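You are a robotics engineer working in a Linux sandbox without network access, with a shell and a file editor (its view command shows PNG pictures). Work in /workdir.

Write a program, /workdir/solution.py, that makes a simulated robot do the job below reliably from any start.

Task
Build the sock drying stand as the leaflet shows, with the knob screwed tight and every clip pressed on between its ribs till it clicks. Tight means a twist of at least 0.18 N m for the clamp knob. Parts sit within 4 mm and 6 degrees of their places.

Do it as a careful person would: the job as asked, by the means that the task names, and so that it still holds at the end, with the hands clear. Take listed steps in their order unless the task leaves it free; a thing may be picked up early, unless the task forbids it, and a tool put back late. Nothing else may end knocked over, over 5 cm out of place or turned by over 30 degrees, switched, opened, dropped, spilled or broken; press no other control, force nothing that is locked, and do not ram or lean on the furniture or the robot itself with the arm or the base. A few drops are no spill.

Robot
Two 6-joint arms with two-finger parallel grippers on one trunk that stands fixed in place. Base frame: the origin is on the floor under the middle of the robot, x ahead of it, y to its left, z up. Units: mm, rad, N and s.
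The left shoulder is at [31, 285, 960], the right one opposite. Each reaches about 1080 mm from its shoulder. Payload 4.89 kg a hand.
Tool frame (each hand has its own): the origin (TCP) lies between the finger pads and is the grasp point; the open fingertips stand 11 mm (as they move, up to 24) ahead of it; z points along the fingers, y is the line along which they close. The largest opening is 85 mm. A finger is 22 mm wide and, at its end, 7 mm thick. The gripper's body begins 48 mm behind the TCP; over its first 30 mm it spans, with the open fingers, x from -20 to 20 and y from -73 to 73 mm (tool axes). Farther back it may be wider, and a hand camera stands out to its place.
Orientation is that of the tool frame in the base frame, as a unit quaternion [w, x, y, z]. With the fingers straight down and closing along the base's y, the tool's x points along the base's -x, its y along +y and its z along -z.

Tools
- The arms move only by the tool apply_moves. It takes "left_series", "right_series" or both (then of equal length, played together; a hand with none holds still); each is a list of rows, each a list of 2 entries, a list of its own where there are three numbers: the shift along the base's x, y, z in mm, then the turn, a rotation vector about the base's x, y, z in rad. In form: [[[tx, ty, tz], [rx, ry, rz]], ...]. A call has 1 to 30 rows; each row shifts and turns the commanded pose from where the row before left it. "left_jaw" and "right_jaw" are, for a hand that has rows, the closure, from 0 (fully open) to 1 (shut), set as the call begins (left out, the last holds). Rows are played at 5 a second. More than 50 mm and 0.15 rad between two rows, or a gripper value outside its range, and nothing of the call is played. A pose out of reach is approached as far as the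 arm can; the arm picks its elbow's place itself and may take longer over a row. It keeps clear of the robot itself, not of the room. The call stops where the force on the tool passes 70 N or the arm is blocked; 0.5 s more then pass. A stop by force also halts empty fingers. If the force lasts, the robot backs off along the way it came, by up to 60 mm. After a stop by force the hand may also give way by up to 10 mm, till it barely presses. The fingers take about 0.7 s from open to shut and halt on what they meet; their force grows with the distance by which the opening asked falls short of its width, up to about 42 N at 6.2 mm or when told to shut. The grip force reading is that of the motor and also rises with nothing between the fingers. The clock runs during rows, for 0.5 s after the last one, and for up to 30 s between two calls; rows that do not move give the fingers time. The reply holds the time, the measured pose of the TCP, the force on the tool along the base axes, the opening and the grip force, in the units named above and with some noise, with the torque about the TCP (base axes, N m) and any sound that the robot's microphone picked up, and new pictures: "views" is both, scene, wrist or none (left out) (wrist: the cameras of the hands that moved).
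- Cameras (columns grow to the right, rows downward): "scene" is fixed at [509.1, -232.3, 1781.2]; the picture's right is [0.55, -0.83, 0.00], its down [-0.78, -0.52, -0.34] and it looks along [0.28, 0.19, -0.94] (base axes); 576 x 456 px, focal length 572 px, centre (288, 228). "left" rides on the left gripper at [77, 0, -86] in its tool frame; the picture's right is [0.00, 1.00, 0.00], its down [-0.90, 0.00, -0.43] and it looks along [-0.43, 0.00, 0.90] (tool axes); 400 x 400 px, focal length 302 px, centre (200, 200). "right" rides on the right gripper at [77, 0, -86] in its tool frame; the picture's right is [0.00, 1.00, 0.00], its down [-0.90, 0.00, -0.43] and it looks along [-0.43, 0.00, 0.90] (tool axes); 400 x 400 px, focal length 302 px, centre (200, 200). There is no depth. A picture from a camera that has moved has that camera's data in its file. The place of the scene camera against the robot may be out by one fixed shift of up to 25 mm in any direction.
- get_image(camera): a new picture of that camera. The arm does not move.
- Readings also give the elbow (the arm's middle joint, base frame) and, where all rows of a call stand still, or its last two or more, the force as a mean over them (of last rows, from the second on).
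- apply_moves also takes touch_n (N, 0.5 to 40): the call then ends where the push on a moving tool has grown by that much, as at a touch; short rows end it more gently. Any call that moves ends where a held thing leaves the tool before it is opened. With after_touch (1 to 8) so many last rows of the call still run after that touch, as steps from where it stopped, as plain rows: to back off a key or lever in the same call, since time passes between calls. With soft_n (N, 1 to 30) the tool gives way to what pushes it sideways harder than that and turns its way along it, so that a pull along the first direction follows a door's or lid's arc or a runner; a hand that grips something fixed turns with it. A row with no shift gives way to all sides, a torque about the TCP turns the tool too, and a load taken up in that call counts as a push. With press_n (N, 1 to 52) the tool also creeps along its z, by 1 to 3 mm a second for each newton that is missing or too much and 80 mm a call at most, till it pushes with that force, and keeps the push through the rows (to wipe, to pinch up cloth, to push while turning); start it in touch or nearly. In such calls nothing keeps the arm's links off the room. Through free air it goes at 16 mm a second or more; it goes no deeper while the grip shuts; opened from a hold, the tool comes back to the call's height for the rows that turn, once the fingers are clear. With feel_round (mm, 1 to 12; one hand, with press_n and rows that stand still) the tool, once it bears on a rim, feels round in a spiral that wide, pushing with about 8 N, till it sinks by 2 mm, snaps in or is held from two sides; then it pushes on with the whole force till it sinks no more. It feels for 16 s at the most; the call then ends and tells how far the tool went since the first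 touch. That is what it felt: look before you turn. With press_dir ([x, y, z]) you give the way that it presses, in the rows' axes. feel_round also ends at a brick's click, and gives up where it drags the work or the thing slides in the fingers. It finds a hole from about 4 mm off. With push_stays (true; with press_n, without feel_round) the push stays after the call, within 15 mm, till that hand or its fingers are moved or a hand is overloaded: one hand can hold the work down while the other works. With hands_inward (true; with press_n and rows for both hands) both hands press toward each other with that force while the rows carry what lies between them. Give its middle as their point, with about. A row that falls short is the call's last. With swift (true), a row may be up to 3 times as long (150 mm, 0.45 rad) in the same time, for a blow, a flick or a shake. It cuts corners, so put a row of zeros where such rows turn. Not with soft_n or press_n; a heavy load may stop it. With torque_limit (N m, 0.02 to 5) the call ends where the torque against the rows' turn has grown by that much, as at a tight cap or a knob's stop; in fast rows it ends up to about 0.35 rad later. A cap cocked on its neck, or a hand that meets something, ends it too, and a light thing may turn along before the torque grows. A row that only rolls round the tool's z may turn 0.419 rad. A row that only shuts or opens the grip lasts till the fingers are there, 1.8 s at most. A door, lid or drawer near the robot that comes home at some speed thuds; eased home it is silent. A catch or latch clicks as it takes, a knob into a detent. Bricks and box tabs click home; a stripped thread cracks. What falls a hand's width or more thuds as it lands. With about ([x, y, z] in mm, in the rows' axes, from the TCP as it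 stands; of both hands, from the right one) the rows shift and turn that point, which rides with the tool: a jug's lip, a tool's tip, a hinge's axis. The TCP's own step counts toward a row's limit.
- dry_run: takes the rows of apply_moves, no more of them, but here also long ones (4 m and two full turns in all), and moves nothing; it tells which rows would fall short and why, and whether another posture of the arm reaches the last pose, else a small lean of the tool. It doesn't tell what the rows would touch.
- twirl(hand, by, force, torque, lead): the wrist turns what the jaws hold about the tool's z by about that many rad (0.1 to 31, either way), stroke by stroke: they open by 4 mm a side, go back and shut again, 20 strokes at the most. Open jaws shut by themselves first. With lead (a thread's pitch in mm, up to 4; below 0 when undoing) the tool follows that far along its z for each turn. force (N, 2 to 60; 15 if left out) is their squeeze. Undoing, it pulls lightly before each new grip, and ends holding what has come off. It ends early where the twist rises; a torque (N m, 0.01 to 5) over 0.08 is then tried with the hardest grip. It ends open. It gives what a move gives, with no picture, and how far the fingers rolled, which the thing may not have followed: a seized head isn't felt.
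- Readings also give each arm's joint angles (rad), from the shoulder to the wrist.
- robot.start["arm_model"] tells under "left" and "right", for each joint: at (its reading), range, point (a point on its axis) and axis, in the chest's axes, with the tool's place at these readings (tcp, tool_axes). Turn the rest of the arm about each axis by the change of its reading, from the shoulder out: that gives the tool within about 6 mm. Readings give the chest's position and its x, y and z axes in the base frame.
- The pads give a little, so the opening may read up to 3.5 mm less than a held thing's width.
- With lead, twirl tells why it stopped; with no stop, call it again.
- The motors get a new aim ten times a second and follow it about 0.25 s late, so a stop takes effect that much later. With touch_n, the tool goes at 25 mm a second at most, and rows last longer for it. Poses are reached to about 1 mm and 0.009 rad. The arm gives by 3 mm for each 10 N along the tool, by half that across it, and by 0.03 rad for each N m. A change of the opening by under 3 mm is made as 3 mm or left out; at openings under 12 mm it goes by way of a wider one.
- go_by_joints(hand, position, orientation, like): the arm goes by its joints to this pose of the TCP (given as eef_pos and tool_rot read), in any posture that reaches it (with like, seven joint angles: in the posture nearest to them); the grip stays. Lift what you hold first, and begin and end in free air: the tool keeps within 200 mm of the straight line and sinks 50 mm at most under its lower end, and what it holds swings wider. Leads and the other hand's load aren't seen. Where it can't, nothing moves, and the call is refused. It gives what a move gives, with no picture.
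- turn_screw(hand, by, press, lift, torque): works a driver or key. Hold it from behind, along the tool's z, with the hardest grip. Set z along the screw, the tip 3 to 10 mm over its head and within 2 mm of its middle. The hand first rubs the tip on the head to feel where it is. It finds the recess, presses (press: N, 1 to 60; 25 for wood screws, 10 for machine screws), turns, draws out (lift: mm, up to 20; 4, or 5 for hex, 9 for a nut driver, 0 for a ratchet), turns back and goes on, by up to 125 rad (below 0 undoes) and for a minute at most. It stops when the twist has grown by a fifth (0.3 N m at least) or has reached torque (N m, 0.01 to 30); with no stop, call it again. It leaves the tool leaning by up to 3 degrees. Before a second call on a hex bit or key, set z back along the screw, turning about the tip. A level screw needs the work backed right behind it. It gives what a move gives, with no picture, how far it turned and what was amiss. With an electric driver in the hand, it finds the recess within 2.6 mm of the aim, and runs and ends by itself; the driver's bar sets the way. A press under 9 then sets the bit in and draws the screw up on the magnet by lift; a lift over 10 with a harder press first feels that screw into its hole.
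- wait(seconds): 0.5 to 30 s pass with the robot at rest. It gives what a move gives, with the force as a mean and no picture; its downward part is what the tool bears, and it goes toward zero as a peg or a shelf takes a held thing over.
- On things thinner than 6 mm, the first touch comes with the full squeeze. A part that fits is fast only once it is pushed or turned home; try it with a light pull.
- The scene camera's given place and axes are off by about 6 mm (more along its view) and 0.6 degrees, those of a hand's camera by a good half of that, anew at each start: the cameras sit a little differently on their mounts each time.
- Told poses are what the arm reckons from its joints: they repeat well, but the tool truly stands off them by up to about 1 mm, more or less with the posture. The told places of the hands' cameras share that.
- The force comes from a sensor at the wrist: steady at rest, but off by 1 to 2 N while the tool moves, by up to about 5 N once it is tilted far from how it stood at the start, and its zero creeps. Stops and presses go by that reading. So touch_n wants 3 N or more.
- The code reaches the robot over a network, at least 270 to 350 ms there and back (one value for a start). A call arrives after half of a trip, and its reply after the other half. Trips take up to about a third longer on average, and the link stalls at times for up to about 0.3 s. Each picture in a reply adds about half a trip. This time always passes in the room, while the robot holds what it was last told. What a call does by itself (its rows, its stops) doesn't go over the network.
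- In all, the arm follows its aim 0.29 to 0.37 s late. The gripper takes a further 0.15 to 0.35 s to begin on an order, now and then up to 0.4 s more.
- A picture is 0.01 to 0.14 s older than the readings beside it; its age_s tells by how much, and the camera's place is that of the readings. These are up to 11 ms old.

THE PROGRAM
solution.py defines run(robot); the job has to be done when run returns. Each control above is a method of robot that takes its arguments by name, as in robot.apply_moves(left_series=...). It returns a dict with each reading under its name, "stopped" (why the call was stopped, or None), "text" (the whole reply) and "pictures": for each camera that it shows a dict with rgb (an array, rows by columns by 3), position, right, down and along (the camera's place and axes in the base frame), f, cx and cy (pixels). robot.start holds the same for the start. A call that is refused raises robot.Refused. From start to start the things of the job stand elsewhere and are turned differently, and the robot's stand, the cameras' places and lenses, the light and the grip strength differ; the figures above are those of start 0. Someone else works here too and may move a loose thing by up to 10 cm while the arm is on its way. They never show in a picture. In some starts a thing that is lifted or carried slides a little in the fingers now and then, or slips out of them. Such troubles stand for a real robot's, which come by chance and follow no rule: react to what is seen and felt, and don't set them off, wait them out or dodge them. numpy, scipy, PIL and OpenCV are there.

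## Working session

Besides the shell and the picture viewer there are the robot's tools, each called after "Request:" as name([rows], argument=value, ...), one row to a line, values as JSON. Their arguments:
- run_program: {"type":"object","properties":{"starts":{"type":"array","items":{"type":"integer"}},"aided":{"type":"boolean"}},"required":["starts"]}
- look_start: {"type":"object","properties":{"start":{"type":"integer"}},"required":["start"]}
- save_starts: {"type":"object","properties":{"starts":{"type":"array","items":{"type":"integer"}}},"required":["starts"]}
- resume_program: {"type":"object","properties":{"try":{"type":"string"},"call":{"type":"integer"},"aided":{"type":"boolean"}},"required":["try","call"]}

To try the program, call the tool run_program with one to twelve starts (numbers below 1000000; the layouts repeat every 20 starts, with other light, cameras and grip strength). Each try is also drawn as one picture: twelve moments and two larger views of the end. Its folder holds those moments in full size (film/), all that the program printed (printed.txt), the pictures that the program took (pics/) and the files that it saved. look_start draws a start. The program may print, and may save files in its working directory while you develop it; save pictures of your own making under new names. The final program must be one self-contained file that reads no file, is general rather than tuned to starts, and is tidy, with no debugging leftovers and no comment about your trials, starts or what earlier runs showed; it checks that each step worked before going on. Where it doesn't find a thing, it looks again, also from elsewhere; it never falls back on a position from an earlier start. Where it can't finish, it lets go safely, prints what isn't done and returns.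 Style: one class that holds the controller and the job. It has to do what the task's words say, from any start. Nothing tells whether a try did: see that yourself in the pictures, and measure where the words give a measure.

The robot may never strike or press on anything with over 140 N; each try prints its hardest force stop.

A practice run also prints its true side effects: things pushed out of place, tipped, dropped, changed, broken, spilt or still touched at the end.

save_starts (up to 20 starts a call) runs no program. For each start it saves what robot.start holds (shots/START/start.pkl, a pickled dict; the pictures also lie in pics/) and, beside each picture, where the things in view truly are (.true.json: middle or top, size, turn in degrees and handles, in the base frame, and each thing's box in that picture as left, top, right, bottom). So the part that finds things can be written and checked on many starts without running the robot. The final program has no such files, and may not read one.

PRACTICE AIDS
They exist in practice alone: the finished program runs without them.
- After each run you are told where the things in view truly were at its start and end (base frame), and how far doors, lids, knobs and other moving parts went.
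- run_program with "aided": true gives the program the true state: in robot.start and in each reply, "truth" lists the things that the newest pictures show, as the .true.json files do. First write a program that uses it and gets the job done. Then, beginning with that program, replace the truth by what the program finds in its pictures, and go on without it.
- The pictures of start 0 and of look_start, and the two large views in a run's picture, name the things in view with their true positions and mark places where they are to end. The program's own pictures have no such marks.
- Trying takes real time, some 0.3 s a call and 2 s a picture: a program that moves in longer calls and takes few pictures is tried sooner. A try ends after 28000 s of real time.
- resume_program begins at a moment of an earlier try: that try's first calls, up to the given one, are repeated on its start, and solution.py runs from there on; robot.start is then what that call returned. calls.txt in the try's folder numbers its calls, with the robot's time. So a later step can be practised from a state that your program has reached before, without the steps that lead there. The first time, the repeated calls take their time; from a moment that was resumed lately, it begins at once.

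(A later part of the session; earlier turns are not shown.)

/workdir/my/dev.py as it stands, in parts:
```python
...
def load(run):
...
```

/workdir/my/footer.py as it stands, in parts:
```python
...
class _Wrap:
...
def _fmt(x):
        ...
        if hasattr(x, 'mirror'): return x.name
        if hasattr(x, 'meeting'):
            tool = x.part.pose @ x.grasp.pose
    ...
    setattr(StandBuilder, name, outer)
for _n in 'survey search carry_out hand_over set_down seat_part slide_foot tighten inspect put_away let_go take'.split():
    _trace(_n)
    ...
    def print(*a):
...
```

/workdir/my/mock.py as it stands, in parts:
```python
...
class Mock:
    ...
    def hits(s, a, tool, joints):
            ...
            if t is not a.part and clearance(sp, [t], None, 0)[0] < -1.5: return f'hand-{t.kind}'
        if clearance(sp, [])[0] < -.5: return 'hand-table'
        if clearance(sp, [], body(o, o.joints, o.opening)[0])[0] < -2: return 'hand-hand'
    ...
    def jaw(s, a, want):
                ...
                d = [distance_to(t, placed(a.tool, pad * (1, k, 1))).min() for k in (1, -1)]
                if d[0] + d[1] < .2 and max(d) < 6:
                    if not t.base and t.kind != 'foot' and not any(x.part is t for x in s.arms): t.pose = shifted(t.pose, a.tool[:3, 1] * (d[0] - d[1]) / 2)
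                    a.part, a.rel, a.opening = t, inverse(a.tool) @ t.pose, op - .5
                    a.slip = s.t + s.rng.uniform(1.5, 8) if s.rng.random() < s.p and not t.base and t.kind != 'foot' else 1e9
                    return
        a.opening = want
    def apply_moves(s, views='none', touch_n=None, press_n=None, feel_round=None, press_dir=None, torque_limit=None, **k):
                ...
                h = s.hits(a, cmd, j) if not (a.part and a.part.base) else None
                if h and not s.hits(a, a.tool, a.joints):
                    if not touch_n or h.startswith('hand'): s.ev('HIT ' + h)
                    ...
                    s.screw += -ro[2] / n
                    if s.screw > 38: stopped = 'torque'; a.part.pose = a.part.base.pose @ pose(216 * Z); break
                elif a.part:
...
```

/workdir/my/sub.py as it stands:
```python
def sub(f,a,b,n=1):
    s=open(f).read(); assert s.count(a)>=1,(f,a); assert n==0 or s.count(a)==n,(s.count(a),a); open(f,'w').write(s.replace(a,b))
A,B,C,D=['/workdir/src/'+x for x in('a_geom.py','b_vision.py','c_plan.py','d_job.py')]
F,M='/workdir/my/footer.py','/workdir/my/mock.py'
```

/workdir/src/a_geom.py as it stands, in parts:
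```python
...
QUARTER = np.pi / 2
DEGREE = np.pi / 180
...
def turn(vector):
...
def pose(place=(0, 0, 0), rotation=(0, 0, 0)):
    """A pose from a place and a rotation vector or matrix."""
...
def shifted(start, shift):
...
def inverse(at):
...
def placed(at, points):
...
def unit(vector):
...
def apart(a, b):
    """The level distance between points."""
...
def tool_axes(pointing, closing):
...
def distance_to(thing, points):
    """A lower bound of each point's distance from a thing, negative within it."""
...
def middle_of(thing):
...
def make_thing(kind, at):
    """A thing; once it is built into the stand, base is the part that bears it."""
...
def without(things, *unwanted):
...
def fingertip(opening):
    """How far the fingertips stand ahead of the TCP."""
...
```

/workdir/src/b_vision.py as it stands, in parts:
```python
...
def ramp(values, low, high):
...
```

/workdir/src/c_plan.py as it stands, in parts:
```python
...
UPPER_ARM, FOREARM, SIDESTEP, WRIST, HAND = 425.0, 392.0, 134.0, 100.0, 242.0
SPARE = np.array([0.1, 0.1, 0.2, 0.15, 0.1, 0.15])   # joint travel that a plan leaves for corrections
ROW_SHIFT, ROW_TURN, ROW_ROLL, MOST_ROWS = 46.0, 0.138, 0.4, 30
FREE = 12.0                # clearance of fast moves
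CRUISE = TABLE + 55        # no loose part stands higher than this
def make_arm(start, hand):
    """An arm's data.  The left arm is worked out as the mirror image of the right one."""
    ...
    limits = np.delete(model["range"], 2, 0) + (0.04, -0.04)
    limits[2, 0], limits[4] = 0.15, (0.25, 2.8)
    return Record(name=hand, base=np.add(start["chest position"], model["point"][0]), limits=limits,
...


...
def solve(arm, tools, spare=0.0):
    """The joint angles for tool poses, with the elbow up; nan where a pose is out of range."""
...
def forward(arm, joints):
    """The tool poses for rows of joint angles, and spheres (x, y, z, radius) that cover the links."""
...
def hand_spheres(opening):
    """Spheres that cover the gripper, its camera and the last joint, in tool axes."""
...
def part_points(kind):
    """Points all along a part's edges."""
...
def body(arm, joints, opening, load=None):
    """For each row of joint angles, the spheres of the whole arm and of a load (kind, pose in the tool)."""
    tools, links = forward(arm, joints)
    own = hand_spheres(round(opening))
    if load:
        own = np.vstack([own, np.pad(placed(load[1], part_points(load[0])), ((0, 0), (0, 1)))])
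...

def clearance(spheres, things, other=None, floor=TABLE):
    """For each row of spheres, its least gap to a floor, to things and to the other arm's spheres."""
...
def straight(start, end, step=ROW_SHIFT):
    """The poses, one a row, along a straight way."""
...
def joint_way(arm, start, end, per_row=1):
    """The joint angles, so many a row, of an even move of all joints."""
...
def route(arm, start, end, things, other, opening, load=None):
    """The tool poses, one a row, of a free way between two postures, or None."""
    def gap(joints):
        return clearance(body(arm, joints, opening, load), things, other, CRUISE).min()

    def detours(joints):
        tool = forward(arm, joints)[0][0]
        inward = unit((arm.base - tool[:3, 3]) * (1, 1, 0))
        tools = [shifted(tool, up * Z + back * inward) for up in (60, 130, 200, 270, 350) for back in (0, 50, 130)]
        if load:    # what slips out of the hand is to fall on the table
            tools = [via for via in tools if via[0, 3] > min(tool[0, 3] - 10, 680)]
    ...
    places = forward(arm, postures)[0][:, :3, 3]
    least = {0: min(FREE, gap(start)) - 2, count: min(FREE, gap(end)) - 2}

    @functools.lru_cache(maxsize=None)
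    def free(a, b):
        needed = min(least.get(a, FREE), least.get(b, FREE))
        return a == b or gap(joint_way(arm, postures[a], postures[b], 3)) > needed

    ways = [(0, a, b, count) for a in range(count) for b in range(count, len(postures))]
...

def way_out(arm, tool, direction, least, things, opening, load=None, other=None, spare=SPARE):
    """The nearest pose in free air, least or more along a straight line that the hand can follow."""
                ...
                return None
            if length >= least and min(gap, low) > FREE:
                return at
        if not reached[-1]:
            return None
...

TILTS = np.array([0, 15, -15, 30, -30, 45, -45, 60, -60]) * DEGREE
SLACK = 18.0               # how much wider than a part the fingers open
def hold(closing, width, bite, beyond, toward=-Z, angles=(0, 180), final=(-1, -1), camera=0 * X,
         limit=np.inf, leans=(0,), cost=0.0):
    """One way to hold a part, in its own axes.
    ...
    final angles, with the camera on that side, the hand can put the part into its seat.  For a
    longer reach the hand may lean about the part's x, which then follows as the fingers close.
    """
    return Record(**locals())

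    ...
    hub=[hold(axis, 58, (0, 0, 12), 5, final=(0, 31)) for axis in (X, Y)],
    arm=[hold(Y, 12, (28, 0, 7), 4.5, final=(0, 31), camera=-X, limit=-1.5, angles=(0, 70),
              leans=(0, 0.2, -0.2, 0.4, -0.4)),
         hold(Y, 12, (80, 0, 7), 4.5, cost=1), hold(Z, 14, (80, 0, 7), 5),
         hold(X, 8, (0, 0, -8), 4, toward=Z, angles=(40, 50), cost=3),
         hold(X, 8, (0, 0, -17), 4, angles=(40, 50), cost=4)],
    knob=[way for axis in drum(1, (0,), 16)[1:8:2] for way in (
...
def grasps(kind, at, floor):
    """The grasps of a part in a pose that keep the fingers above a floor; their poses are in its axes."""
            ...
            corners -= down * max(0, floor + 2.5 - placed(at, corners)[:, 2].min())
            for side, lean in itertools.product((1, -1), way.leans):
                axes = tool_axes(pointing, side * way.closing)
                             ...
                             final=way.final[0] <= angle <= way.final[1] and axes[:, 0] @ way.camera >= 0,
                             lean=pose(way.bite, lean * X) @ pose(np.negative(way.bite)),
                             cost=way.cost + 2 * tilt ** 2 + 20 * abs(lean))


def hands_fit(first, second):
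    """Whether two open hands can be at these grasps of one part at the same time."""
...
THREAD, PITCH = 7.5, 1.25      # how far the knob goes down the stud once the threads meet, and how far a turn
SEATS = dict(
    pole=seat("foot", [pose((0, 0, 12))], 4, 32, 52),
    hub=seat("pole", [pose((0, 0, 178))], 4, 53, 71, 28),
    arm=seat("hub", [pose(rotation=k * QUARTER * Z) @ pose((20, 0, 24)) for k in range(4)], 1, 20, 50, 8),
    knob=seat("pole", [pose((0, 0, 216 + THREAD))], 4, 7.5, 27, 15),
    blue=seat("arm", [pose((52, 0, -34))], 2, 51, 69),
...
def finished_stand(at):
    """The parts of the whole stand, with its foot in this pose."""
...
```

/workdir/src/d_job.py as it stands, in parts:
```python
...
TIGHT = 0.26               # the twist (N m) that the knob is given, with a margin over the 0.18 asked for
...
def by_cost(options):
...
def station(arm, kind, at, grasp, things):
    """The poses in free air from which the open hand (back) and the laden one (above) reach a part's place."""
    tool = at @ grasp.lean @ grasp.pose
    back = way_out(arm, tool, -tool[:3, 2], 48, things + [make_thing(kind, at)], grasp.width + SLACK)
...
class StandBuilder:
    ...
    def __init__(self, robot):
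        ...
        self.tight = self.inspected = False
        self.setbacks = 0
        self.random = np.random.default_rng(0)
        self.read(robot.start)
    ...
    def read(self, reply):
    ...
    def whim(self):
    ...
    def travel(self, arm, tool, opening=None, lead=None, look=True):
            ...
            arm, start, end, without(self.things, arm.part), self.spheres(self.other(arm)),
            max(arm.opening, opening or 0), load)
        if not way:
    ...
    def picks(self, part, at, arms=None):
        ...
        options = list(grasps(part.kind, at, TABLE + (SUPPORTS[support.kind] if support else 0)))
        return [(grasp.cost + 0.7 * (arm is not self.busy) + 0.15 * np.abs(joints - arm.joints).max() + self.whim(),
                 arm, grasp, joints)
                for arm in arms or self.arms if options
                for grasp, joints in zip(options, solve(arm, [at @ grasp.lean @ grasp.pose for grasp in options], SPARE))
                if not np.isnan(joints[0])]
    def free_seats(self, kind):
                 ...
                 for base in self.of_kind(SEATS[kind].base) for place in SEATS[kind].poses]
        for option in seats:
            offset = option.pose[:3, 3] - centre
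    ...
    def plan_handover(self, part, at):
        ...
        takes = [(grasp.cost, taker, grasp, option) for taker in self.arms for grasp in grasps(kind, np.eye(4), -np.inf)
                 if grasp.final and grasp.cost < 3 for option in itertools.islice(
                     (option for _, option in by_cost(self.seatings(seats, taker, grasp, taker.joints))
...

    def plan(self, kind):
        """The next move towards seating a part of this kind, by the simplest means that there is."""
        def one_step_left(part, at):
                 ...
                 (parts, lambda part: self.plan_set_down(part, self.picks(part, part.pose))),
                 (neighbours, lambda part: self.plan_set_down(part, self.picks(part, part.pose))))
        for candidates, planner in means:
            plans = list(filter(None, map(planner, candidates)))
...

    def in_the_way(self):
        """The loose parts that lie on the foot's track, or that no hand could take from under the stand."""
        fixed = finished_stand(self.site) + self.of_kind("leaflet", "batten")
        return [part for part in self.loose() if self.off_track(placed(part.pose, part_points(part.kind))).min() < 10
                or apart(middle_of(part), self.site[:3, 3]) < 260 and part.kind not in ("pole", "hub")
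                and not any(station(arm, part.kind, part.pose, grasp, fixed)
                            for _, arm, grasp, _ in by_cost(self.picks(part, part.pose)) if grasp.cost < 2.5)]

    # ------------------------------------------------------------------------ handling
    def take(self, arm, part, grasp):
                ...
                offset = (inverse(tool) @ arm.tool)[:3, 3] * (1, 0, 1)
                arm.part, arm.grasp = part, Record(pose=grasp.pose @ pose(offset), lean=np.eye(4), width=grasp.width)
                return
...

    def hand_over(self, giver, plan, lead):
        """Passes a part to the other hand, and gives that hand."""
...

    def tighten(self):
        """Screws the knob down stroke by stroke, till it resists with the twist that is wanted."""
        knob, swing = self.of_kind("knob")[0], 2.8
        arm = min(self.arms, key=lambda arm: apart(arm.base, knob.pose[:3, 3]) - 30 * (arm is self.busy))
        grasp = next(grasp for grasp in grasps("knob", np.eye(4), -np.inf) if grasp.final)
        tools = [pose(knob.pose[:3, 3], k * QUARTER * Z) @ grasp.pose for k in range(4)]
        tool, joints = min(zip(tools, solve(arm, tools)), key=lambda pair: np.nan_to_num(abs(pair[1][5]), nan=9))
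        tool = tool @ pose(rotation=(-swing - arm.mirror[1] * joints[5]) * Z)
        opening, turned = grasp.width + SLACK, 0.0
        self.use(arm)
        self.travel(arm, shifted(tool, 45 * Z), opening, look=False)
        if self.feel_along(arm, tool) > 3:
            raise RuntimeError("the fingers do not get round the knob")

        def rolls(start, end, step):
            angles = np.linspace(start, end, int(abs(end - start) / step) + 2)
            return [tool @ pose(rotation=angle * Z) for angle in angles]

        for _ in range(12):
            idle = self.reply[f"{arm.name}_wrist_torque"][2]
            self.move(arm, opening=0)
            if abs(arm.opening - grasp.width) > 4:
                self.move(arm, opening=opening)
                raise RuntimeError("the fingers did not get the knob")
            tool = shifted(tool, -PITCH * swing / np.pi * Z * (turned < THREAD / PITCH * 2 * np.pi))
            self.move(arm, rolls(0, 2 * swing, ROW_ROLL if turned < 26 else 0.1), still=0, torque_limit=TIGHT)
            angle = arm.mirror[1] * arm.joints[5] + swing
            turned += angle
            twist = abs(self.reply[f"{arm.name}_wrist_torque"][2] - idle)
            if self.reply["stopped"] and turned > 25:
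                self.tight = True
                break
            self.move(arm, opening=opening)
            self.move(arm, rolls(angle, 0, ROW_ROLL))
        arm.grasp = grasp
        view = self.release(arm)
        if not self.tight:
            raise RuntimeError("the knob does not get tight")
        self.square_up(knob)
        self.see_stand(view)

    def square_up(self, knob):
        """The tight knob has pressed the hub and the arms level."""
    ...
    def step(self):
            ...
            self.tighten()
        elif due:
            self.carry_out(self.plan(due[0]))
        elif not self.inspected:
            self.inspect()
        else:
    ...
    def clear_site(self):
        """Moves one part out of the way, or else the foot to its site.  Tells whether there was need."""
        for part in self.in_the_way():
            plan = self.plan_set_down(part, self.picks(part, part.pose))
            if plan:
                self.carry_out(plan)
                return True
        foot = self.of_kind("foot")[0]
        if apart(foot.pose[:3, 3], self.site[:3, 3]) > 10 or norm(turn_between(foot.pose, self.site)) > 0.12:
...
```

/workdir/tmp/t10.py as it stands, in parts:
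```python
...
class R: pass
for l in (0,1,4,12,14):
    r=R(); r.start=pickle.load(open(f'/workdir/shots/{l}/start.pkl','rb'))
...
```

```bash
cd /workdir && python3 - <<'EOF'
exec(open('my/sub.py').read())
sub(C,"SPARE = np.array([0.1, 0.1, 0.2, 0.15, 0.1, 0.15])   # joint travel that a plan leaves for corrections",
"""SPARE = np.array([0.1, 0.1, 0.28, 0.15, 0.1, 0.15])      # joint travel that a plan leaves for corrections
STRETCHED = SPARE * (1, 1, 0.25, 1, 1, 1)                # the same for a part that lies far off""")
sub(C,"limits[2, 0], limits[4] = 0.15, (0.25, 2.8)","limits[4] = 0.25, 2.8")
sub(C,"other=None, spare=SPARE):","other=None, spare=STRETCHED):")
sub(C,"""    def gap(joints):
        return clearance(body(arm, joints, opening, load), things, other, CRUISE).min()

    def detours(joints):
        tool = forward(arm, joints)[0][0]
        inward = unit((arm.base - tool[:3, 3]) * (1, 1, 0))
        tools = [shifted(tool, up * Z + back * inward) for up in (60, 130, 200, 270, 350) for back in (0, 50, 130)]
""","""    def gaps(joints):
        spheres = body(arm, joints, opening, load)
        return np.array([clearance(spheres, [], None, CRUISE).min(), clearance(spheres, things, other).min()])

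    def detours(joints):
        tool = forward(arm, joints)[0][0]
        inward = unit((arm.base - tool[:3, 3]) * (1, 1, 0))
        shifts = (0 * X, 50 * inward, 130 * inward, -150 * arm.mirror[1] * Y, -300 * arm.mirror[1] * Y)
        tools = [shifted(tool, up * Z + shift) for up in (25, 70, 130, 200, 280) for shift in shifts]
""")
sub(C,"""    least = {0: min(FREE, gap(start)) - 2, count: min(FREE, gap(end)) - 2}
""","""    least = {0: np.minimum(FREE, gaps(start)) - 2, count: np.minimum(FREE, gaps(end)) - 2}
""")
sub(C,"""        needed = min(least.get(a, FREE), least.get(b, FREE))
        return a == b or gap(joint_way(arm, postures[a], postures[b], 3)) > needed
""","""        needed = np.minimum(least.get(a, FREE), least.get(b, FREE))
        return a == b or (gaps(joint_way(arm, postures[a], postures[b], 3)) > needed).all()
""")
sub(C,"TILTS = np.array([0, 15, -15, 30, -30, 45, -45, 60, -60]) * DEGREE","TILTS = np.array([0, 15, -15, 30, -30, 45, -45, 51, -51, 60, -60]) * DEGREE")
sub(C,"""toward=Z, angles=(40, 50), cost=3),
         hold(X, 8, (0, 0, -17), 4, angles=(40, 50), cost=4)]""","""toward=Z, angles=(35, 50), cost=3),
         hold(X, 8, (0, 0, -19), 4, angles=(35, 50), cost=4)]""")
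sub(D,"""        return [(grasp.cost + 0.7 * (arm is not self.busy) + 0.15 * np.abs(joints - arm.joints).max() + self.whim(),
                 arm, grasp, joints)""","""        return [(grasp.cost + 0.7 * (arm is not self.busy) + 0.15 * np.abs(joints - arm.joints).max()
                 + 4 * ramp(joints[2], 0.45, 0.1) + self.whim(), arm, grasp, joints)""")
sub(D,"for grasp in options], SPARE))","for grasp in options], STRETCHED))")
sub(D,"""    def in_the_way(self):
        \"\"\"The loose parts that lie on the foot's track, or that no hand could take from under the stand.\"\"\"
        fixed = finished_stand(self.site) + self.of_kind("leaflet", "batten")
        return [part for part in self.loose() if self.off_track(placed(part.pose, part_points(part.kind))).min() < 10
                or apart(middle_of(part), self.site[:3, 3]) < 260 and part.kind not in ("pole", "hub")
                and not any(station(arm, part.kind, part.pose, grasp, fixed)
                            for _, arm, grasp, _ in by_cost(self.picks(part, part.pose)) if grasp.cost < 2.5)]
""","""    def out_of_the_way(self, part, at):
        \"\"\"Whether a part in this pose is off the foot's track, and can be taken from beside the stand.\"\"\"
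        if self.off_track(placed(at, part_points(part.kind))).min() < 10:
            return False
        fixed = finished_stand(self.site) + self.of_kind("leaflet", "batten")
        return (part.kind in ("pole", "hub") or apart(placed(at, part.shape.middle), self.site[:3, 3]) > 260
                or any(station(arm, part.kind, at, grasp, fixed)
                       for _, arm, grasp, _ in by_cost(self.picks(part, at)) if grasp.cost < 2.5))
""")
sub(D,"""        for part in self.in_the_way():
            plan = self.plan_set_down(part, self.picks(part, part.pose))
            if plan:
                self.carry_out(plan)
                return True
""","""        parts = [part for part in self.loose() if not self.out_of_the_way(part, part.pose)]
        plans = [self.plan_set_down(part, self.picks(part, part.pose), self.out_of_the_way) for part in parts]
        if any(plans):
            self.carry_out(min(filter(None, plans), key=lambda plan: plan.cost))
            return True
""")
sub(D,"if abs(arm.opening - grasp.width) > 4:","if abs(arm.opening - grasp.width) > 5:")
sub(M,"if s.screw > 38: stopped","if s.screw > 38 and ro[2] < -1e-3: stopped")
sub(M,"if clearance(sp, [])[0] < -.5: return 'hand-table'","if clearance(sp * (1, 1, 1, .9), [])[0] < -.5: return 'hand-table'")
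sub(M,"""                if d[0] + d[1] < .2 and max(d) < 6:
""","""                if d[0] + d[1] < .2 and max(d) < 6:
                    if t.kind == 'arm' and not t.base:
                        y = a.tool[:3, 1]; ax = max([k * t.pose[:3, i] for i in range(3) for k in (1, -1)], key=lambda v: v @ y); c = placed(a.tool, (tip - 5) * Z)
                        if ax @ y < .995: t.pose = pose(c, np.cross(ax, y)) @ pose(-c) @ t.pose; break
""")
EOF
cat > my/all.sh <<'EOF'
#!/bin/bash
# all.sh layouts... : two mock processes
export OPENBLAS_NUM_THREADS=1; cd /workdir
printf '%s\n' "$@" | xargs -P2 -n1 python3 my/mock.py 2>&1 | grep -v 'setbacks;\|^ *$' | cut -c1-${W:-420}
EOF
chmod +x my/all.sh; my/all.sh 0 1 2 3 4 5 6 7 9 12 14 17
```

```text
== 1: built 5/15 screw 0 sim 289s wall 28s  
      204s no hand can get at the arm. 212s no hand can get at the arm. 215s no hand can get at the arm. 218s no hand can get at the arm. 220s no hand can get at the arm. 224s no hand can get at the arm. 227s no hand can get at the arm. 230s no hand can get at the arm. 233s no hand can get at the arm. 237s no hand can get at the arm. 240s no hand can get at the arm. 242s no hand can get at the arm. 244s no hand can g
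== 0: built 7/15 screw 165 sim 2617s wall 31s  
      350s the fingers did not get the knob. 436s the fingers did not get the knob. 513s the fingers did not get the knob. 591s the fingers did not get the knob. 668s the fingers did not get the knob. 746s the fingers did not get the knob. 824s the fingers did not get the knob. 901s the fingers did not get the knob. 979s the fingers did not get the knob. 1057s the fingers did not get the knob. 1135s the fingers did n
== 2: built 7/15 screw 165 sim 2646s wall 30s  
      380s the fingers did not get the knob. 466s the fingers did not get the knob. 544s the fingers did not get the knob. 621s the fingers did not get the knob. 699s the fingers did not get the knob. 776s the fingers did not get the knob. 854s the fingers did not get the knob. 932s the fingers did not get the knob. 1009s the fingers did not get the knob. 1087s the fingers did not get the knob. 1164s the fingers did 
== 3: built 7/15 screw 165 sim 2601s wall 30s  
      335s the fingers did not get the knob. 422s the fingers did not get the knob. 500s the fingers did not get the knob. 577s the fingers did not get the knob. 654s the fingers did not get the knob. 732s the fingers did not get the knob. 810s the fingers did not get the knob. 888s the fingers did not get the knob. 965s the fingers did not get the knob. 1042s the fingers did not get the knob. 1119s the fingers did n
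== 4: built 5/15 screw 0 sim 293s wall 29s  
      212s no hand can get at the arm. 217s no hand can get at the arm. 219s no hand can get at the arm. 222s no hand can get at the arm. 226s no hand can get at the arm. 228s no hand can get at the arm. 231s no hand can get at the arm. 234s no hand can get at the arm. 236s no hand can get at the arm. 239s no hand can get at the arm. 242s no hand can get at the arm. 245s no hand can get at the arm. 247s no hand can g
== 5: built 7/15 screw 165 sim 2611s wall 29s  
      348s the fingers did not get the knob. 434s the fingers did not get the knob. 511s the fingers did not get the knob. 588s the fingers did not get the knob. 666s the fingers did not get the knob. 744s the fingers did not get the knob. 821s the fingers did not get the knob. 898s the fingers did not get the knob. 976s the fingers did not get the knob. 1053s the fingers did not get the knob. 1130s the fingers did n
== 6: built 7/15 screw 165 sim 2604s wall 30s  
      338s the fingers did not get the knob. 424s the fingers did not get the knob. 502s the fingers did not get the knob. 579s the fingers did not get the knob. 657s the fingers did not get the knob. 734s the fingers did not get the knob. 812s the fingers did not get the knob. 889s the fingers did not get the knob. 967s the fingers did not get the knob. 1044s the fingers did not get the knob. 1122s the fingers did n
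== 7: built 7/15 screw 165 sim 2589s wall 29s  
      325s the fingers did not get the knob. 411s the fingers did not get the knob. 488s the fingers did not get the knob. 566s the fingers did not get the knob. 644s the fingers did not get the knob. 721s the fingers did not get the knob. 799s the fingers did not get the knob. 876s the fingers did not get the knob. 953s the fingers did not get the knob. 1031s the fingers did not get the knob. 1109s the fingers did n
== 9: built 7/15 screw 165 sim 2719s wall 34s  
      451s the fingers did not get the knob. 537s the fingers did not get the knob. 615s the fingers did not get the knob. 692s the fingers did not get the knob. 770s the fingers did not get the knob. 848s the fingers did not get the knob. 925s the fingers did not get the knob. 1003s the fingers did not get the knob. 1081s the fingers did not get the knob. 1158s the fingers did not get the knob. 1236s the fingers did
== 12: built 5/15 screw 0 sim 369s wall 32s 140s HIT hand-pole 
      140s force hand-pole. 279s no hand can get at the arm. 286s no hand can get at the arm. 289s no hand can get at the arm. 292s no hand can get at the arm. 294s no hand can get at the arm. 297s no hand can get at the arm. 300s no hand can get at the arm. 302s no hand can get at the arm. 305s no hand can get at the arm. 309s no hand can get at the arm. 311s no hand can get at the arm. 317s no hand can get at the a
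== 14: built 7/15 screw 165 sim 2655s wall 31s  
      389s the fingers did not get the knob. 476s the fingers did not get the knob. 553s the fingers did not get the knob. 630s the fingers did not get the knob. 708s the fingers did not get the knob. 785s the fingers did not get the knob. 863s the fingers did not get the knob. 940s the fingers did not get the knob. 1018s the fingers did not get the knob. 1095s the fingers did not get the knob. 1173s the fingers did 
== 17: built 7/15 screw 165 sim 2713s wall 35s  
      446s the fingers did not get the knob. 532s the fingers did not get the knob. 609s the fingers did not get the knob. 688s the fingers did not get the knob. 765s the fingers did not get the knob. 843s the fingers did not get the knob. 920s the fingers did not get the knob. 998s the fingers did not get the knob. 1075s the fingers did not get the knob. 1153s the fingers did not get the knob. 1231s the fingers did 
```

```bash
cd /workdir && sed -i 's/(0,1,4,12,14)/(1,4,12)/' tmp/t10.py && python3 tmp/t10.py; for l in 1 4 12; do python3 - <<EOF
import json,glob,numpy as np
T=json.load(open(glob.glob('/workdir/shots/$l/pics/*scene*.true.json')[0]))['things']
print([(t['centre'],t['yaw']) for t in T if t['name']=='stand arm' and t['centre'][0]>950])
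EOF
done; grep -B7 -A3 HIT tmp/m12_0/log.txt | cut -c1-220
```

```text
1 [1103.  393.  746.] 1044 x [-0.43 -0.9  -0.  ] z [-0.9   0.43 -0.  ] picks 0
4 [1108.  348.  746.] 1051 x [-0.17 -0.99 -0.  ] z [-0.99  0.17 -0.  ] picks 1
    8.2 left 8 [ 0.77 -0.13 -0.63] [-0.18  1.57  0.3   2.73  1.3  -0.23] False floor [-8.5] [('batten', array([4.])), ('arm', array([-6.])), ('arm', array([-1.]))]
12 [996. 455. 746.] 937 x [ 0. -1. -0.] z [-1. -0.  0.] picks 2
    6.1 left 8 [ 0.71  0.   -0.71] [-0.3   1.17  1.1   3.04  1.36 -0.21] False floor [4.6] [('arm', array([-1.]))]
    6.5 left 8 [ 0.78  0.   -0.63] [-0.31  1.2   1.13  3.2   1.34 -0.19] False floor [-8.5] [('pole', array([5.])), ('arm', array([-1.]))]
[([1094.0, 392.0, 746.0], -113.0)]
[([1103.0, 346.0, 746.0], -100.0)]
[([995.0, 454.0, 746.0], -90.0)]
  push_home hub@[715.0, -45.0, 931.0] -> True err[-27.2, 6.3, -70.4] yaw77/-13 tilt0/0
    #44 t136.4 cpu0.0 l n1 {'left_jaw': 0.11} p[708.1, -43.3, 955.1] F[0, 0, 0] Tz0.0 o76.0 g0  
    #45 t138.3 cpu0.0 l n5 {'views': 'wrist'} p[684.8, -37.9, 996.7] F[0, 0, 0] Tz0.0 o76.0 g0  
  refit pole@[715.0, -45.0, 752.0] -> fit(n275 s1.00 w1.00) err[-0.0, 0.0, 0.0] yaw-13/-13 tilt0/0
  refit hub@[715.0, -45.0, 930.0] -> fit(n237 s1.00 w1.00) err[-0.1, 0.0, 0.0] yaw77/-13 tilt0/0
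  shows_seated hub@[715.0, -45.0, 930.0] -> True err[-0.1, 0.0, 0.0] yaw77/-13 tilt0/0
carry_out plan(arm@[825.0, 142.0, 746.0] up[0.0, 1.0, -0.0] left w14 dir[-0.0, 0.0, -1.0] cost0.1 HANDOVER@[682.0, 178.0, 871.0] seat@[734.0, -49.0, 954.0])
    ** mock: HIT hand-pole
    #46 t140.1 cpu0.4 l n13 {'views': 'wrist', 'left_jaw': 0.62} p[705.5, -30.3, 995.2] F[0, 0, 0] Tz0.0 o32.0 g0 force hand-pole 
!! Setback: force hand-pole.
    #47 t144.0 cpu0.0 l n14 {'touch_n': 4.5} p[677.8, -24.6, 1048.2] F[0, 0, 0] Tz0.0 o32.0 g0  
```

```bash
cd /workdir && cat > tmp/t11.py <<'EOF'
exec(open('/workdir/my/dev.py').read())
import json
st=pickle.load(open('/workdir/shots/0/start.pkl','rb')); arm=make_arm(st,'left')
for l in range(20):
    T=json.load(open(glob.glob(f'/workdir/shots/{l}/pics/*scene*.true.json')[0]))['things']
    for t in T:
        if t['name']=='stand arm' and apart(t['centre'],arm.base)>900:
            c=np.array(t['centre']); a=np.radians(t['yaw']); x=np.array([np.cos(a),np.sin(a),0]); out=[]
            for psi in (0,30,40,50):
                best=0
                for sg,end,tilt,bx,side in itertools.product((1,-1),(1,-1),(15,30,45),(-40,0,55),(1,-1)):
                    u=turn(sg*psi*DEGREE*Z)@x*end; p=u*np.sin(tilt*DEGREE)-Z*np.cos(tilt*DEGREE)
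                    tip=c+x*bx; tip[2]=750
                    j=solve(arm,pose(tip-24*p,tool_axes(p,side*np.cross(Z,u))),STRETCHED)
                    if j[2]>best: best=j[2]
                out.append(round(best,2))
            print(l,c,t['yaw'],t['tilt'],round(apart(c,arm.base)),out)
EOF
python3 tmp/t11.py
```

```text
0 [1078.  207.  746.] 80.0 90 1040 [0, 0, 0, np.float64(0.34)]
0 [998. 355. 749.] 81.0 9 940 [0, np.float64(0.81), np.float64(0.94), np.float64(1.03)]
1 [1094.  392.  746.] -113.0 90 1034 [0, np.float64(0.44), np.float64(0.61), np.float64(0.71)]
3 [973. 301. 746.] -88.0 90 921 [np.float64(0.42), np.float64(1.03), np.float64(1.14), np.float64(1.21)]
4 [1103.  346.  746.] -100.0 90 1046 [0, 0, 0, np.float64(0.17)]
5 [963. 164. 746.] -174.0 90 939 [np.float64(1.34), np.float64(1.41), np.float64(1.39), np.float64(1.36)]
7 [1033.  247.  746.] 75.0 90 988 [0, np.float64(0.43), np.float64(0.62), np.float64(0.76)]
8 [1005.  227.  746.] -60.0 90 964 [np.float64(0.95), np.float64(1.17), np.float64(1.2), np.float64(1.21)]
10 [924. 120. 746.] 45.0 90 915 [np.float64(0.89), np.float64(1.22), np.float64(1.28), np.float64(1.33)]
11 [994. 189. 746.] 81.0 90 962 [0, np.float64(0.74), np.float64(0.87), np.float64(0.97)]
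11 [989. 352. 746.] 179.0 90 931 [np.float64(1.45), np.float64(1.4), np.float64(1.35), np.float64(1.27)]
12 [995. 454. 746.] -90.0 90 936 [0, np.float64(0.85), np.float64(0.98), np.float64(1.08)]
13 [1018.  336.  746.] 89.0 90 962 [0, np.float64(0.74), np.float64(0.87), np.float64(0.97)]
14 [964. 240. 746.] -137.0 90 922 [np.float64(1.05), np.float64(1.31), np.float64(1.36), np.float64(1.39)]
14 [1099.  283.  746.] 177.0 90 1048 [np.float64(0.93), np.float64(0.87), np.float64(0.79), np.float64(0.67)]
15 [961. 158. 746.] 69.0 90 938 [0, np.float64(0.82), np.float64(0.94), np.float64(1.04)]
16 [984. 345. 746.] -104.0 90 927 [np.float64(0.34), np.float64(0.94), np.float64(1.05), np.float64(1.14)]
16 [923. 161. 746.] 120.0 90 901 [np.float64(1.34), np.float64(1.49), np.float64(1.51), np.float64(1.5)]
```

```bash
cd /workdir && python3 - <<'EOF'
exec(open('my/sub.py').read())
# take the leans and the peg grasps out again
sub(C,'limit=np.inf, leans=(0,), cost=0.0):','limit=np.inf, cost=0.0):')
sub(C,"""  For a
    longer reach the hand may lean about the part's x, which then follows as the fingers close.
""","\n")
sub(C,'limit=-1.5, angles=(0, 70),\n              leans=(0, 0.2, -0.2, 0.4, -0.4)),','limit=-1.5, angles=(0, 70)),')
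sub(C,"for side, lean in itertools.product((1, -1), way.leans):","for side in (1, -1):")
sub(C,"lean=pose(way.bite, lean * X) @ pose(np.negative(way.bite)),\n                             cost=way.cost + 2 * tilt ** 2 + 20 * abs(lean))","cost=way.cost + 2 * tilt ** 2)")
sub(D," @ grasp.lean @ "," @ ",0)
sub(D," lean=np.eye(4),","")
sub(D," and grasp.cost < 3 for option"," for option")
sub(C,"45, -45, 51, -51, 60","45, -45, 60")
sub(C,"""hold(Z, 14, (80, 0, 7), 5),
         hold(X, 8, (0, 0, -8), 4, toward=Z, angles=(35, 50), cost=3),
         hold(X, 8, (0, 0, -19), 4, angles=(35, 50), cost=4)]""","hold(Z, 14, (80, 0, 7), 5), hold(Z, 14, (22, 0, 7), 5, cost=1)]")
# several openings at once
sub(C,"""    own = hand_spheres(round(opening))
    if load:""","""    own = np.vstack([hand_spheres(round(each)) for each in np.atleast_1d(opening)])
    if load:""")
sub(C,'''"""For each row of joint angles, the spheres of the whole arm and of a load (kind, pose in the tool)."""''',
 '''"""For each row of joint angles, the spheres of the whole arm and of a load (kind, pose in the tool).

    With several openings, the fingers are covered at each of them.
    """''')
sub(D,"            max(arm.opening, opening or 0), load)","            arm.opening if opening is None else (arm.opening, opening), load)")
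sub(C,"""            if length >= least and min(gap, low) > FREE:
                return at
""","""            if length >= least and min(gap, low) > FREE and (
                    load or clearance(body(arm, solve(arm, at), 10), things)[0] > FREE / 2):
                return at
""")
sub(C,"""def hands_fit(first""",'''def hooks(part, base):
    """Ways to set the shut fingers behind a part and draw it along, best towards an arm's base.

    Each has the points of the part that will go with the fingers.
    """
    points = placed(part.pose, part_points(part.kind))
    for swing, tilt, share in itertools.product((0, 0.5, -0.5, 1, -1, 1.6, -1.6), (0, 0.5, 0.78), (0.5, 0.13, 0.87)):
        pull = turn(swing * Z) @ unit((base - middle_of(part)) * (1, 1, 0))
        side = np.cross(pull, Z)
        across = points @ side - np.interp(share, (0, 1), ((points @ side).min(), (points @ side).max()))
        near = np.abs(across) < 16
        behind = (points @ pull - np.tan(tilt) * (points[:, 2] - points[:, 2].min()))[near].min() - 12
        tip = behind * pull + (points[0] @ side - across[0]) * side + (points[:, 2].min() + 4 + 11 * np.sin(tilt)) * Z
        pointing = -np.cos(tilt) * Z - np.sin(tilt) * pull
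        tool = pose(tip - fingertip(0) * pointing, tool_axes(pointing, -side))
        yield Record(pose=inverse(part.pose) @ tool, width=0, pull=pull, points=points if share == 0.5 else points[near],
                     cost=2 * abs(swing) + tilt + 2 * abs(share - 0.5))


def hands_fit(first''')
sub(D,"""    def plan(self, kind):
""",'''    def plan_rake(self, part):
        """A way to draw a part that no grasp gets at to where one may."""
        things = without(self.things, part)
        options = [(hook.cost + apart(middle_of(part), arm.base) / 50 - length / 50 + self.whim(), arm, hook, length)
                   for arm in self.arms for hook in hooks(part, arm.base) for length in (45, 75, 110)]
        for cost, arm, hook, length in by_cost(options):
            tool, shifts = part.pose @ hook.pose, np.linspace(0, length * hook.pull, 8)
            joints = solve(arm, [shifted(tool, shift) for shift in shifts], STRETCHED)
            points = (hook.points + shifts[1:, None]).reshape(-1, 3)
            if (np.isfinite(joints).all() and points[:, 0].min() > self.area[0][0]
                    and clearance(body(arm, joints, 0), things).min() > 2
                    and all(distance_to(thing, points).min() > -1 for thing in things)):
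                back = way_out(arm, tool, -tool[:3, 2], 48, self.things, 0)
                if back is not None:
                    return Record(cost=cost, part=part, arm=arm, hook=hook, back=back, shift=shifts[-1])
        return None

    def plan(self, kind):
''')
sub(D,"""                 (neighbours, lambda part: self.plan_set_down(part, self.picks(part, part.pose))))
""","""                 ([part for part in parts if not self.picks(part, part.pose)], self.plan_rake),
                 (neighbours, lambda part: self.plan_set_down(part, self.picks(part, part.pose))),
                 (parts, self.plan_rake))
""")
sub(D,"""        elif due:
            self.carry_out(self.plan(due[0]))
""","""        elif due:
            plan = self.plan(due[0])
            (self.rake if hasattr(plan, "hook") else self.carry_out)(plan)
""")
sub(D,"""    def hand_over(self, giver""",'''    def rake(self, plan):
        arm, part = plan.arm, plan.part
        self.use(arm)
        self.see_lying(self.travel(arm, plan.back, 0), part)
        tool = part.pose @ plan.hook.pose
        if np.isnan(solve(arm, tool)).any():
            raise RuntimeError(f"the {part.kind} lies out of reach")
        self.feel_along(arm, shifted(tool, -40 * tool[:3, 2]), tool, shifted(tool, plan.shift))
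        self.displace(part, pose((arm.tool - tool)[:3, 3] * (0.7, 0.7, 0)))
        self.lose(part)
        self.move(arm, straight(arm.tool, shifted(arm.tool, 60 * Z), 20))

    def hand_over(self, giver''')
s=open(D).read()
a=s.index("    def tighten(self):"); b=s.index("    def square_up")
s=s[:a]+'''    def tighten(self):
        """Screws the knob down stroke by stroke, till it resists with the twist that is wanted."""
        knob, swing = self.of_kind("knob")[0], 2.8
        arm = min(self.arms, key=lambda arm: apart(arm.base, knob.pose[:3, 3]) - 30 * (arm is self.busy))
        grasp = next(grasp for grasp in grasps("knob", np.eye(4), -np.inf) if grasp.final)
        tools = [pose(knob.pose[:3, 3], k * QUARTER * Z) @ grasp.pose for k in range(4)]
        tool, joints = min(zip(tools, solve(arm, tools)), key=lambda pair: np.nan_to_num(abs(pair[1][5]), nan=9))
        tool, opening = tool @ pose(rotation=(-swing - arm.mirror[1] * joints[5]) * Z), grasp.width + SLACK
        self.use(arm)
        self.travel(arm, shifted(tool, 45 * Z), opening, look=False)
        if self.feel_along(arm, tool) > 3:
            raise RuntimeError("the fingers do not get round the knob")

        def rolls(start, end, step):
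            angles = np.linspace(start, end, int(abs(end - start) / step) + 2)[1:]
            return [tool @ pose(rotation=angle * Z) for angle in angles]

        for _ in range(12):
            idle = self.reply[f"{arm.name}_wrist_torque"][2]
            self.move(arm, opening=0)
            if abs(arm.opening - grasp.width) > 6:
                self.move(arm, opening=opening)
                raise RuntimeError("the fingers did not get the knob")
            free_run = np.clip(30 - self.screwed, 0, 2 * swing)
            self.move(arm, rolls(0, free_run, ROW_ROLL) + rolls(free_run, 2 * swing, 0.12), still=0, torque_limit=TIGHT)
            angle = arm.mirror[1] * arm.joints[5] + swing
            sunk = min(PITCH * angle / (2 * np.pi), (inverse(knob.base.pose) @ knob.pose)[2, 3] - 216)
            tool, knob.pose, self.screwed = shifted(tool, -sunk * Z), shifted(knob.pose, -sunk * Z), self.screwed + angle
            if self.reply["stopped"] and self.screwed > 25:
                self.move(arm, still=3)
                self.tight = True
                break
            self.move(arm, opening=opening)
            self.move(arm, rolls(angle, 0, ROW_ROLL))
        arm.grasp = grasp
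        view = self.release(arm)
        if not self.tight:
            raise RuntimeError("the knob does not get tight")
        self.square_up(knob)
        self.see_stand(view)

'''+s[b:]
open(D,'w').write(s)
sub(D,"        self.setbacks = 0\n","        self.setbacks, self.screwed = 0, 0.0\n")
sub(F,"put_away let_go take'","put_away let_go take rake'")
sub(F,"        if hasattr(x, 'meeting'):","        if hasattr(x, 'hook'): return f\"{_fmt(x.part)} {x.arm.name} dir{(x.part.pose@x.hook.pose)[:3,2].round(2).tolist()} shift{x.shift.round().tolist()} n{len(x.hook.points)}\"\n        if hasattr(x, 'meeting'):")
# mock: shut fingers push things
sub(M,"""                if h and not s.hits""","""                if h and a.opening < 1 and h[5:] in SEATS:
                    tip = placed(cmd, 22 * Z); t = min([t for t in s.things if t.kind == h[5:]], key=lambda t: distance_to(t, [tip])[0])
                    if not t.base:
                        d = sh / n * (1, 1, 0) * 1.2; r = (tip - middle_of(t)) * (1, 1, 0); c2 = (t.shape.radius * .55) ** 2; w = np.cross(r, d) / (c2 + r @ r); m = middle_of(t)
                        t.pose = pose(m + d - np.cross(w, r), w) @ pose(-m) @ t.pose; h = None
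                if h and not s.hits""")
sub(M,"if s.screw > 38 and ro[2] < -1e-3: stopped","if s.screw > 38 and ro[2] < -1e-3: s.screw = 38; stopped")
sub(M,"a.part, a.rel, a.opening = t, inverse(a.tool) @ t.pose, op - .5","a.part, a.rel, a.opening = t, inverse(a.tool) @ t.pose, op - .5 if t.kind != 'knob' or op > 44 else 34")
EOF
my/all.sh 0 1 2 3 4 5 6 7 9 12 14 17
```

```text
== 1: built 7/15 screw 28 sim 657s wall 18s  
      369s the fingers did not get the knob. 378s the fingers did not get the knob. 388s the fingers did not get the knob. 397s the fingers did not get the knob. 407s the fingers did not get the knob. 417s the fingers did not get the knob. 426s the fingers did not get the knob. 436s the fingers did not get the knob. 445s the fingers did not get the knob. 455s the fingers did not get the knob. 464s the fingers did not
== 0: built 5/15 screw 0 sim 359s wall 33s  
      265s no hand can get at the arm. 273s no hand can get at the arm. 276s no hand can get at the arm. 279s no hand can get at the arm. 281s no hand can get at the arm. 283s no hand can get at the arm. 286s no hand can get at the arm. 290s no hand can get at the arm. 294s no hand can get at the arm. 298s no hand can get at the arm. 300s no hand can get at the arm. 302s no hand can get at the arm. 306s no hand can g
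== 2: built 7/15 screw 28 sim 684s wall 19s  
      379s the fingers did not get the knob. 389s the fingers did not get the knob. 399s the fingers did not get the knob. 410s the fingers did not get the knob. 420s the fingers did not get the knob. 430s the fingers did not get the knob. 440s the fingers did not get the knob. 450s the fingers did not get the knob. 461s the fingers did not get the knob. 471s the fingers did not get the knob. 481s the fingers did not
== 3: built 7/15 screw 28 sim 640s wall 18s  
      336s the fingers did not get the knob. 346s the fingers did not get the knob. 356s the fingers did not get the knob. 366s the fingers did not get the knob. 376s the fingers did not get the knob. 387s the fingers did not get the knob. 397s the fingers did not get the knob. 407s the fingers did not get the knob. 417s the fingers did not get the knob. 427s the fingers did not get the knob. 438s the fingers did not
== 4: built 5/15 screw 0 sim 360s wall 32s  
      257s no hand can get at the arm. 261s no hand can get at the arm. 268s no hand can get at the arm. 271s no hand can get at the arm. 276s no hand can get at the arm. 279s no hand can get at the arm. 282s no hand can get at the arm. 288s no hand can get at the arm. 290s no hand can get at the arm. 292s no hand can get at the arm. 295s no hand can get at the arm. 298s no hand can get at the arm. 300s no hand can g
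== 5: built 7/15 screw 28 sim 652s wall 18s  
      347s the fingers did not get the knob. 357s the fingers did not get the knob. 367s the fingers did not get the knob. 377s the fingers did not get the knob. 388s the fingers did not get the knob. 398s the fingers did not get the knob. 408s the fingers did not get the knob. 418s the fingers did not get the knob. 428s the fingers did not get the knob. 439s the fingers did not get the knob. 449s the fingers did not
== 7: built 7/15 screw 28 sim 643s wall 19s  
      341s the fingers did not get the knob. 351s the fingers did not get the knob. 361s the fingers did not get the knob. 371s the fingers did not get the knob. 381s the fingers did not get the knob. 391s the fingers did not get the knob. 401s the fingers did not get the knob. 411s the fingers did not get the knob. 421s the fingers did not get the knob. 431s the fingers did not get the knob. 441s the fingers did not
== 6: built 7/15 screw 28 sim 626s wall 19s  
      337s the fingers did not get the knob. 347s the fingers did not get the knob. 356s the fingers did not get the knob. 366s the fingers did not get the knob. 376s the fingers did not get the knob. 386s the fingers did not get the knob. 396s the fingers did not get the knob. 405s the fingers did not get the knob. 415s the fingers did not get the knob. 424s the fingers did not get the knob. 434s the fingers did not
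== 12: built 7/15 screw 28 sim 767s wall 24s  
      463s the fingers did not get the knob. 473s the fingers did not get the knob. 483s the fingers did not get the knob. 493s the fingers did not get the knob. 503s the fingers did not get the knob. 514s the fingers did not get the knob. 524s the fingers did not get the knob. 534s the fingers did not get the knob. 544s the fingers did not get the knob. 554s the fingers did not get the knob. 565s the fingers did not
== 9: built 7/15 screw 28 sim 772s wall 24s  
      467s the fingers did not get the knob. 477s the fingers did not get the knob. 488s the fingers did not get the knob. 498s the fingers did not get the knob. 508s the fingers did not get the knob. 518s the fingers did not get the knob. 528s the fingers did not get the knob. 539s the fingers did not get the knob. 549s the fingers did not get the knob. 559s the fingers did not get the knob. 569s the fingers did not
== 14: built 7/15 screw 28 sim 693s wall 20s  
      389s the fingers did not get the knob. 399s the fingers did not get the knob. 409s the fingers did not get the knob. 419s the fingers did not get the knob. 430s the fingers did not get the knob. 440s the fingers did not get the knob. 450s the fingers did not get the knob. 460s the fingers did not get the knob. 471s the fingers did not get the knob. 481s the fingers did not get the knob. 491s the fingers did not
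== 17: built 7/15 screw 28 sim 750s wall 24s  
      446s the fingers did not get the knob. 456s the fingers did not get the knob. 466s the fingers did not get the knob. 476s the fingers did not get the knob. 487s the fingers did not get the knob. 497s the fingers did not get the knob. 507s the fingers did not get the knob. 517s the fingers did not get the knob. 527s the fingers did not get the knob. 538s the fingers did not get the knob. 548s the fingers did not
```

```bash
cd /workdir && cat > tmp/t10.py <<'EOF'
exec(open('/workdir/my/dev.py').read())
LAY=pickle.load(open('/workdir/my/layouts.pkl','rb'))
class R: pass
for l in (0,4):
    r=R(); r.start=pickle.load(open(f'/workdir/shots/{l}/start.pkl','rb'))
    J=StandBuilder(r); J.things=[make_thing(k,a) for k,a in LAY[l]]; a=J.arms[0]
    for p in J.of_kind('arm'):
        d=apart(middle_of(p),a.base)
        if d<930: continue
        print(l,middle_of(p).round(),round(d),'x',p.pose[:3,0].round(2),'z',p.pose[:3,2].round(2))
        for g in list(hooks(p,a.base))[:27]:
            tool=p.pose@g.pose; j=solve(a,tool,STRETCHED)
            if np.isnan(j[0]): 
                if tool[2,2]>-.75: print('  x',placed(tool,24*Z).round(),apart(placed(tool,24*Z),a.base).round())
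                continue
            sp=body(a,j,0)
            print('   ',round(g.cost,1),tool[:3,2].round(2),j.round(2),'floor',clearance(sp,[]).round(1),[(t.kind,clearance(sp,[t],None,0).round()) for t in J.things if clearance(sp,[t],None,0)<8],way_out(a,tool,-tool[:3,2],48,J.things,0) is not None)
EOF
python3 tmp/t10.py; grep -E '^(rake|carry)' tmp/m0_0/log.txt tmp/m4_0/log.txt | cut -c1-200;  grep -E 'restore' tmp/m0_0/log.txt | tail -1
```

```text
0 [998. 358. 749.] 940 x [ 0.16  0.98 -0.15] z [0.02 0.15 0.99]
  x [1040.  356.  752.] 982.0
  x [1040.  305.  752.] 987.0
  x [1041.  407.  752.] 981.0
    1.5 [ 0.44  0.2  -0.88] [-0.04  1.25  0.72  2.44  1.75 -2.79] floor [5.5] [('arm', array([3.]))] True
    2.2 [ 0.44  0.2  -0.88] [ 0.02  1.25  0.72  2.43  1.78 -2.74] floor [5.5] [('arm', array([-1.]))] False
    2.2 [ 0.44  0.2  -0.88] [-0.1   1.25  0.73  2.46  1.73 -2.85] floor [5.5] [('arm', array([1.]))] True
    1.8 [ 0.64  0.3  -0.71] [-0.02  1.27  0.87  2.88  1.86 -2.84] floor [5.8] [('arm', array([2.]))] True
    2.5 [ 0.64  0.3  -0.71] [ 0.04  1.28  0.84  2.84  1.9  -2.79] floor [5.8] [('arm', array([-5.]))] False
  x [1042.  428.  752.] 981.0
    1.5 [ 0.4  -0.26 -0.88] [-0.14  1.23  0.75  2.37  1.25  2.5 ] floor [5.5] [('arm', array([-0.]))] False
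    2.2 [ 0.4  -0.26 -0.88] [-0.08  1.23  0.77  2.4   1.28  2.56] floor [5.5] [('arm', array([0.]))] False
    2.2 [ 0.4  -0.26 -0.88] [-0.2   1.24  0.73  2.34  1.23  2.44] floor [5.5] [('arm', array([2.]))] True
    1.8 [ 0.59 -0.38 -0.71] [-0.18  1.25  0.9   2.78  1.07  2.56] floor [5.8] [('arm', array([-4.]))] False
    2.5 [ 0.59 -0.38 -0.71] [-0.11  1.25  0.9   2.81  1.11  2.62] floor [5.8] [('arm', array([2.]))] True
    2.5 [ 0.59 -0.38 -0.71] [-0.25  1.24  0.9   2.74  1.03  2.5 ] floor [5.8] [('arm', array([2.]))] True
0 [1079.  210.  746.] 1040 x [0.18 0.98 0.  ] z [ 0.98 -0.18 -0.  ]
  x [1117.  203.  752.] 1079.0
  x [1108.  153.  752.] 1082.0
  x [1126.  252.  752.] 1079.0
  x [1124.  220.  752.] 1082.0
  x [1112.  167.  752.] 1082.0
  x [1131.  272.  752.] 1081.0
  x [1115.  181.  752.] 1081.0
  x [1102.  128.  752.] 1082.0
  x [1124.  237.  752.] 1079.0
4 [1108.  348.  746.] 1051 x [-0.17 -0.99 -0.  ] z [-0.99  0.17 -0.  ]
  x [1131.  347.  752.] 1074.0
  x [1123.  297.  752.] 1070.0
  x [1155.  396.  752.] 1096.0
  x [1136.  366.  752.] 1078.0
  x [1125.  312.  752.] 1070.0
  x [1153.  423.  752.] 1093.0
  x [1129.  333.  752.] 1073.0
  x [1121.  279.  752.] 1071.0
  x [1146.  382.  752.] 1087.0
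tmp/m0_0/log.txt:carry_out plan(hub@[687.0, -123.0, 740.0] up[0.0, 0.0, 1.0] right w58 dir[0.0, 0.0, -1.0] cost2.2 SETDOWN@[841.8, -328.3, 740.0] hd60.0 up[0.0, 0.0, 1.0])
tmp/m0_0/log.txt:carry_out plan(pole@[687.0, 182.0, 753.0] up[-1.0, 0.0, -0.0] left w16 dir[-0.01, -0.5, -0.87] cost2.9 seat@[727.0, -60.0, 752.0])
tmp/m0_0/log.txt:carry_out plan(hub@[842.0, -328.0, 740.0] up[-0.0, -0.0, 1.0] right w58 dir[0.0, -0.0, -1.0] cost1.1 seat@[725.0, -60.0, 930.0])
tmp/m0_0/log.txt:carry_out plan(arm@[803.0, 388.0, 764.0] up[-0.0, -0.0, 1.0] left w12 dir[-0.0, 0.0, -1.0] cost2.1 seat@[722.0, -80.0, 954.0])
tmp/m0_0/log.txt:carry_out plan(arm@[765.0, 95.0, 746.0] up[0.0, 1.0, 0.0] left w14 dir[0.0, -0.0, -1.0] cost0.1 HANDOVER@[692.0, 239.0, 871.0] seat@[732.0, -41.0, 954.0])
tmp/m0_0/log.txt:rake arm@[988.0, 297.0, 760.0] left dir[0.4, -0.26, -0.88] shift[-93.0, 59.0, 0.0] n20
tmp/m0_0/log.txt:carry_out plan(arm@[1012.0, 360.0, 760.0] up[-0.2, 0.0, 1.0] left w12 dir[0.2, -0.17, -0.97] cost2.0 HANDOVER@[719.0, 143.0, 974.0] seat@[747.0, -65.0, 954.0])
tmp/m4_0/log.txt:carry_out plan(blue@[875.0, -140.0, 748.0] up[-1.0, -0.0, 0.0] right w21 dir[0.44, 0.23, -0.87] cost5.3 SETDOWN@[821.2, -357.2, 740.0] hd90.0 up[0.0, 0.0, 1.0])
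tmp/m4_0/log.txt:carry_out plan(pole@[719.0, 267.0, 753.0] up[-1.0, 0.0, 0.0] left w16 dir[0.02, -0.5, -0.87] cost2.9 seat@[715.0, -45.0, 752.0])
tmp/m4_0/log.txt:carry_out plan(hub@[721.0, -376.0, 740.0] up[-0.0, -0.0, 1.0] right w58 dir[0.0, -0.0, -1.0] cost1.1 seat@[714.0, -45.0, 930.0])
tmp/m4_0/log.txt:carry_out plan(arm@[824.0, 484.0, 764.0] up[-0.0, -0.0, 1.0] left w12 dir[-0.0, 0.0, -1.0] cost2.1 seat@[711.0, -65.0, 954.0])
tmp/m4_0/log.txt:carry_out plan(arm@[944.0, 179.0, 746.0] up[0.0, 1.0, -0.0] left w14 dir[-0.0, -0.0, -1.0] cost0.2 HANDOVER@[692.0, 239.0, 871.0] seat@[719.0, -26.0, 954.0])
tmp/m4_0/log.txt:carry_out plan(arm@[657.0, 469.0, 746.0] up[0.0, 1.0, -0.0] right w14 dir[0.04, 0.5, -0.87] cost0.8 HANDOVER@[788.0, 276.0, 930.0] seat@[695.0, -41.0, 954.0])
  restore arm@[1069.0, 149.0, 746.0] -> None err[-0.3, 0.0, -0.0] yaw80/80 tilt90/90
```

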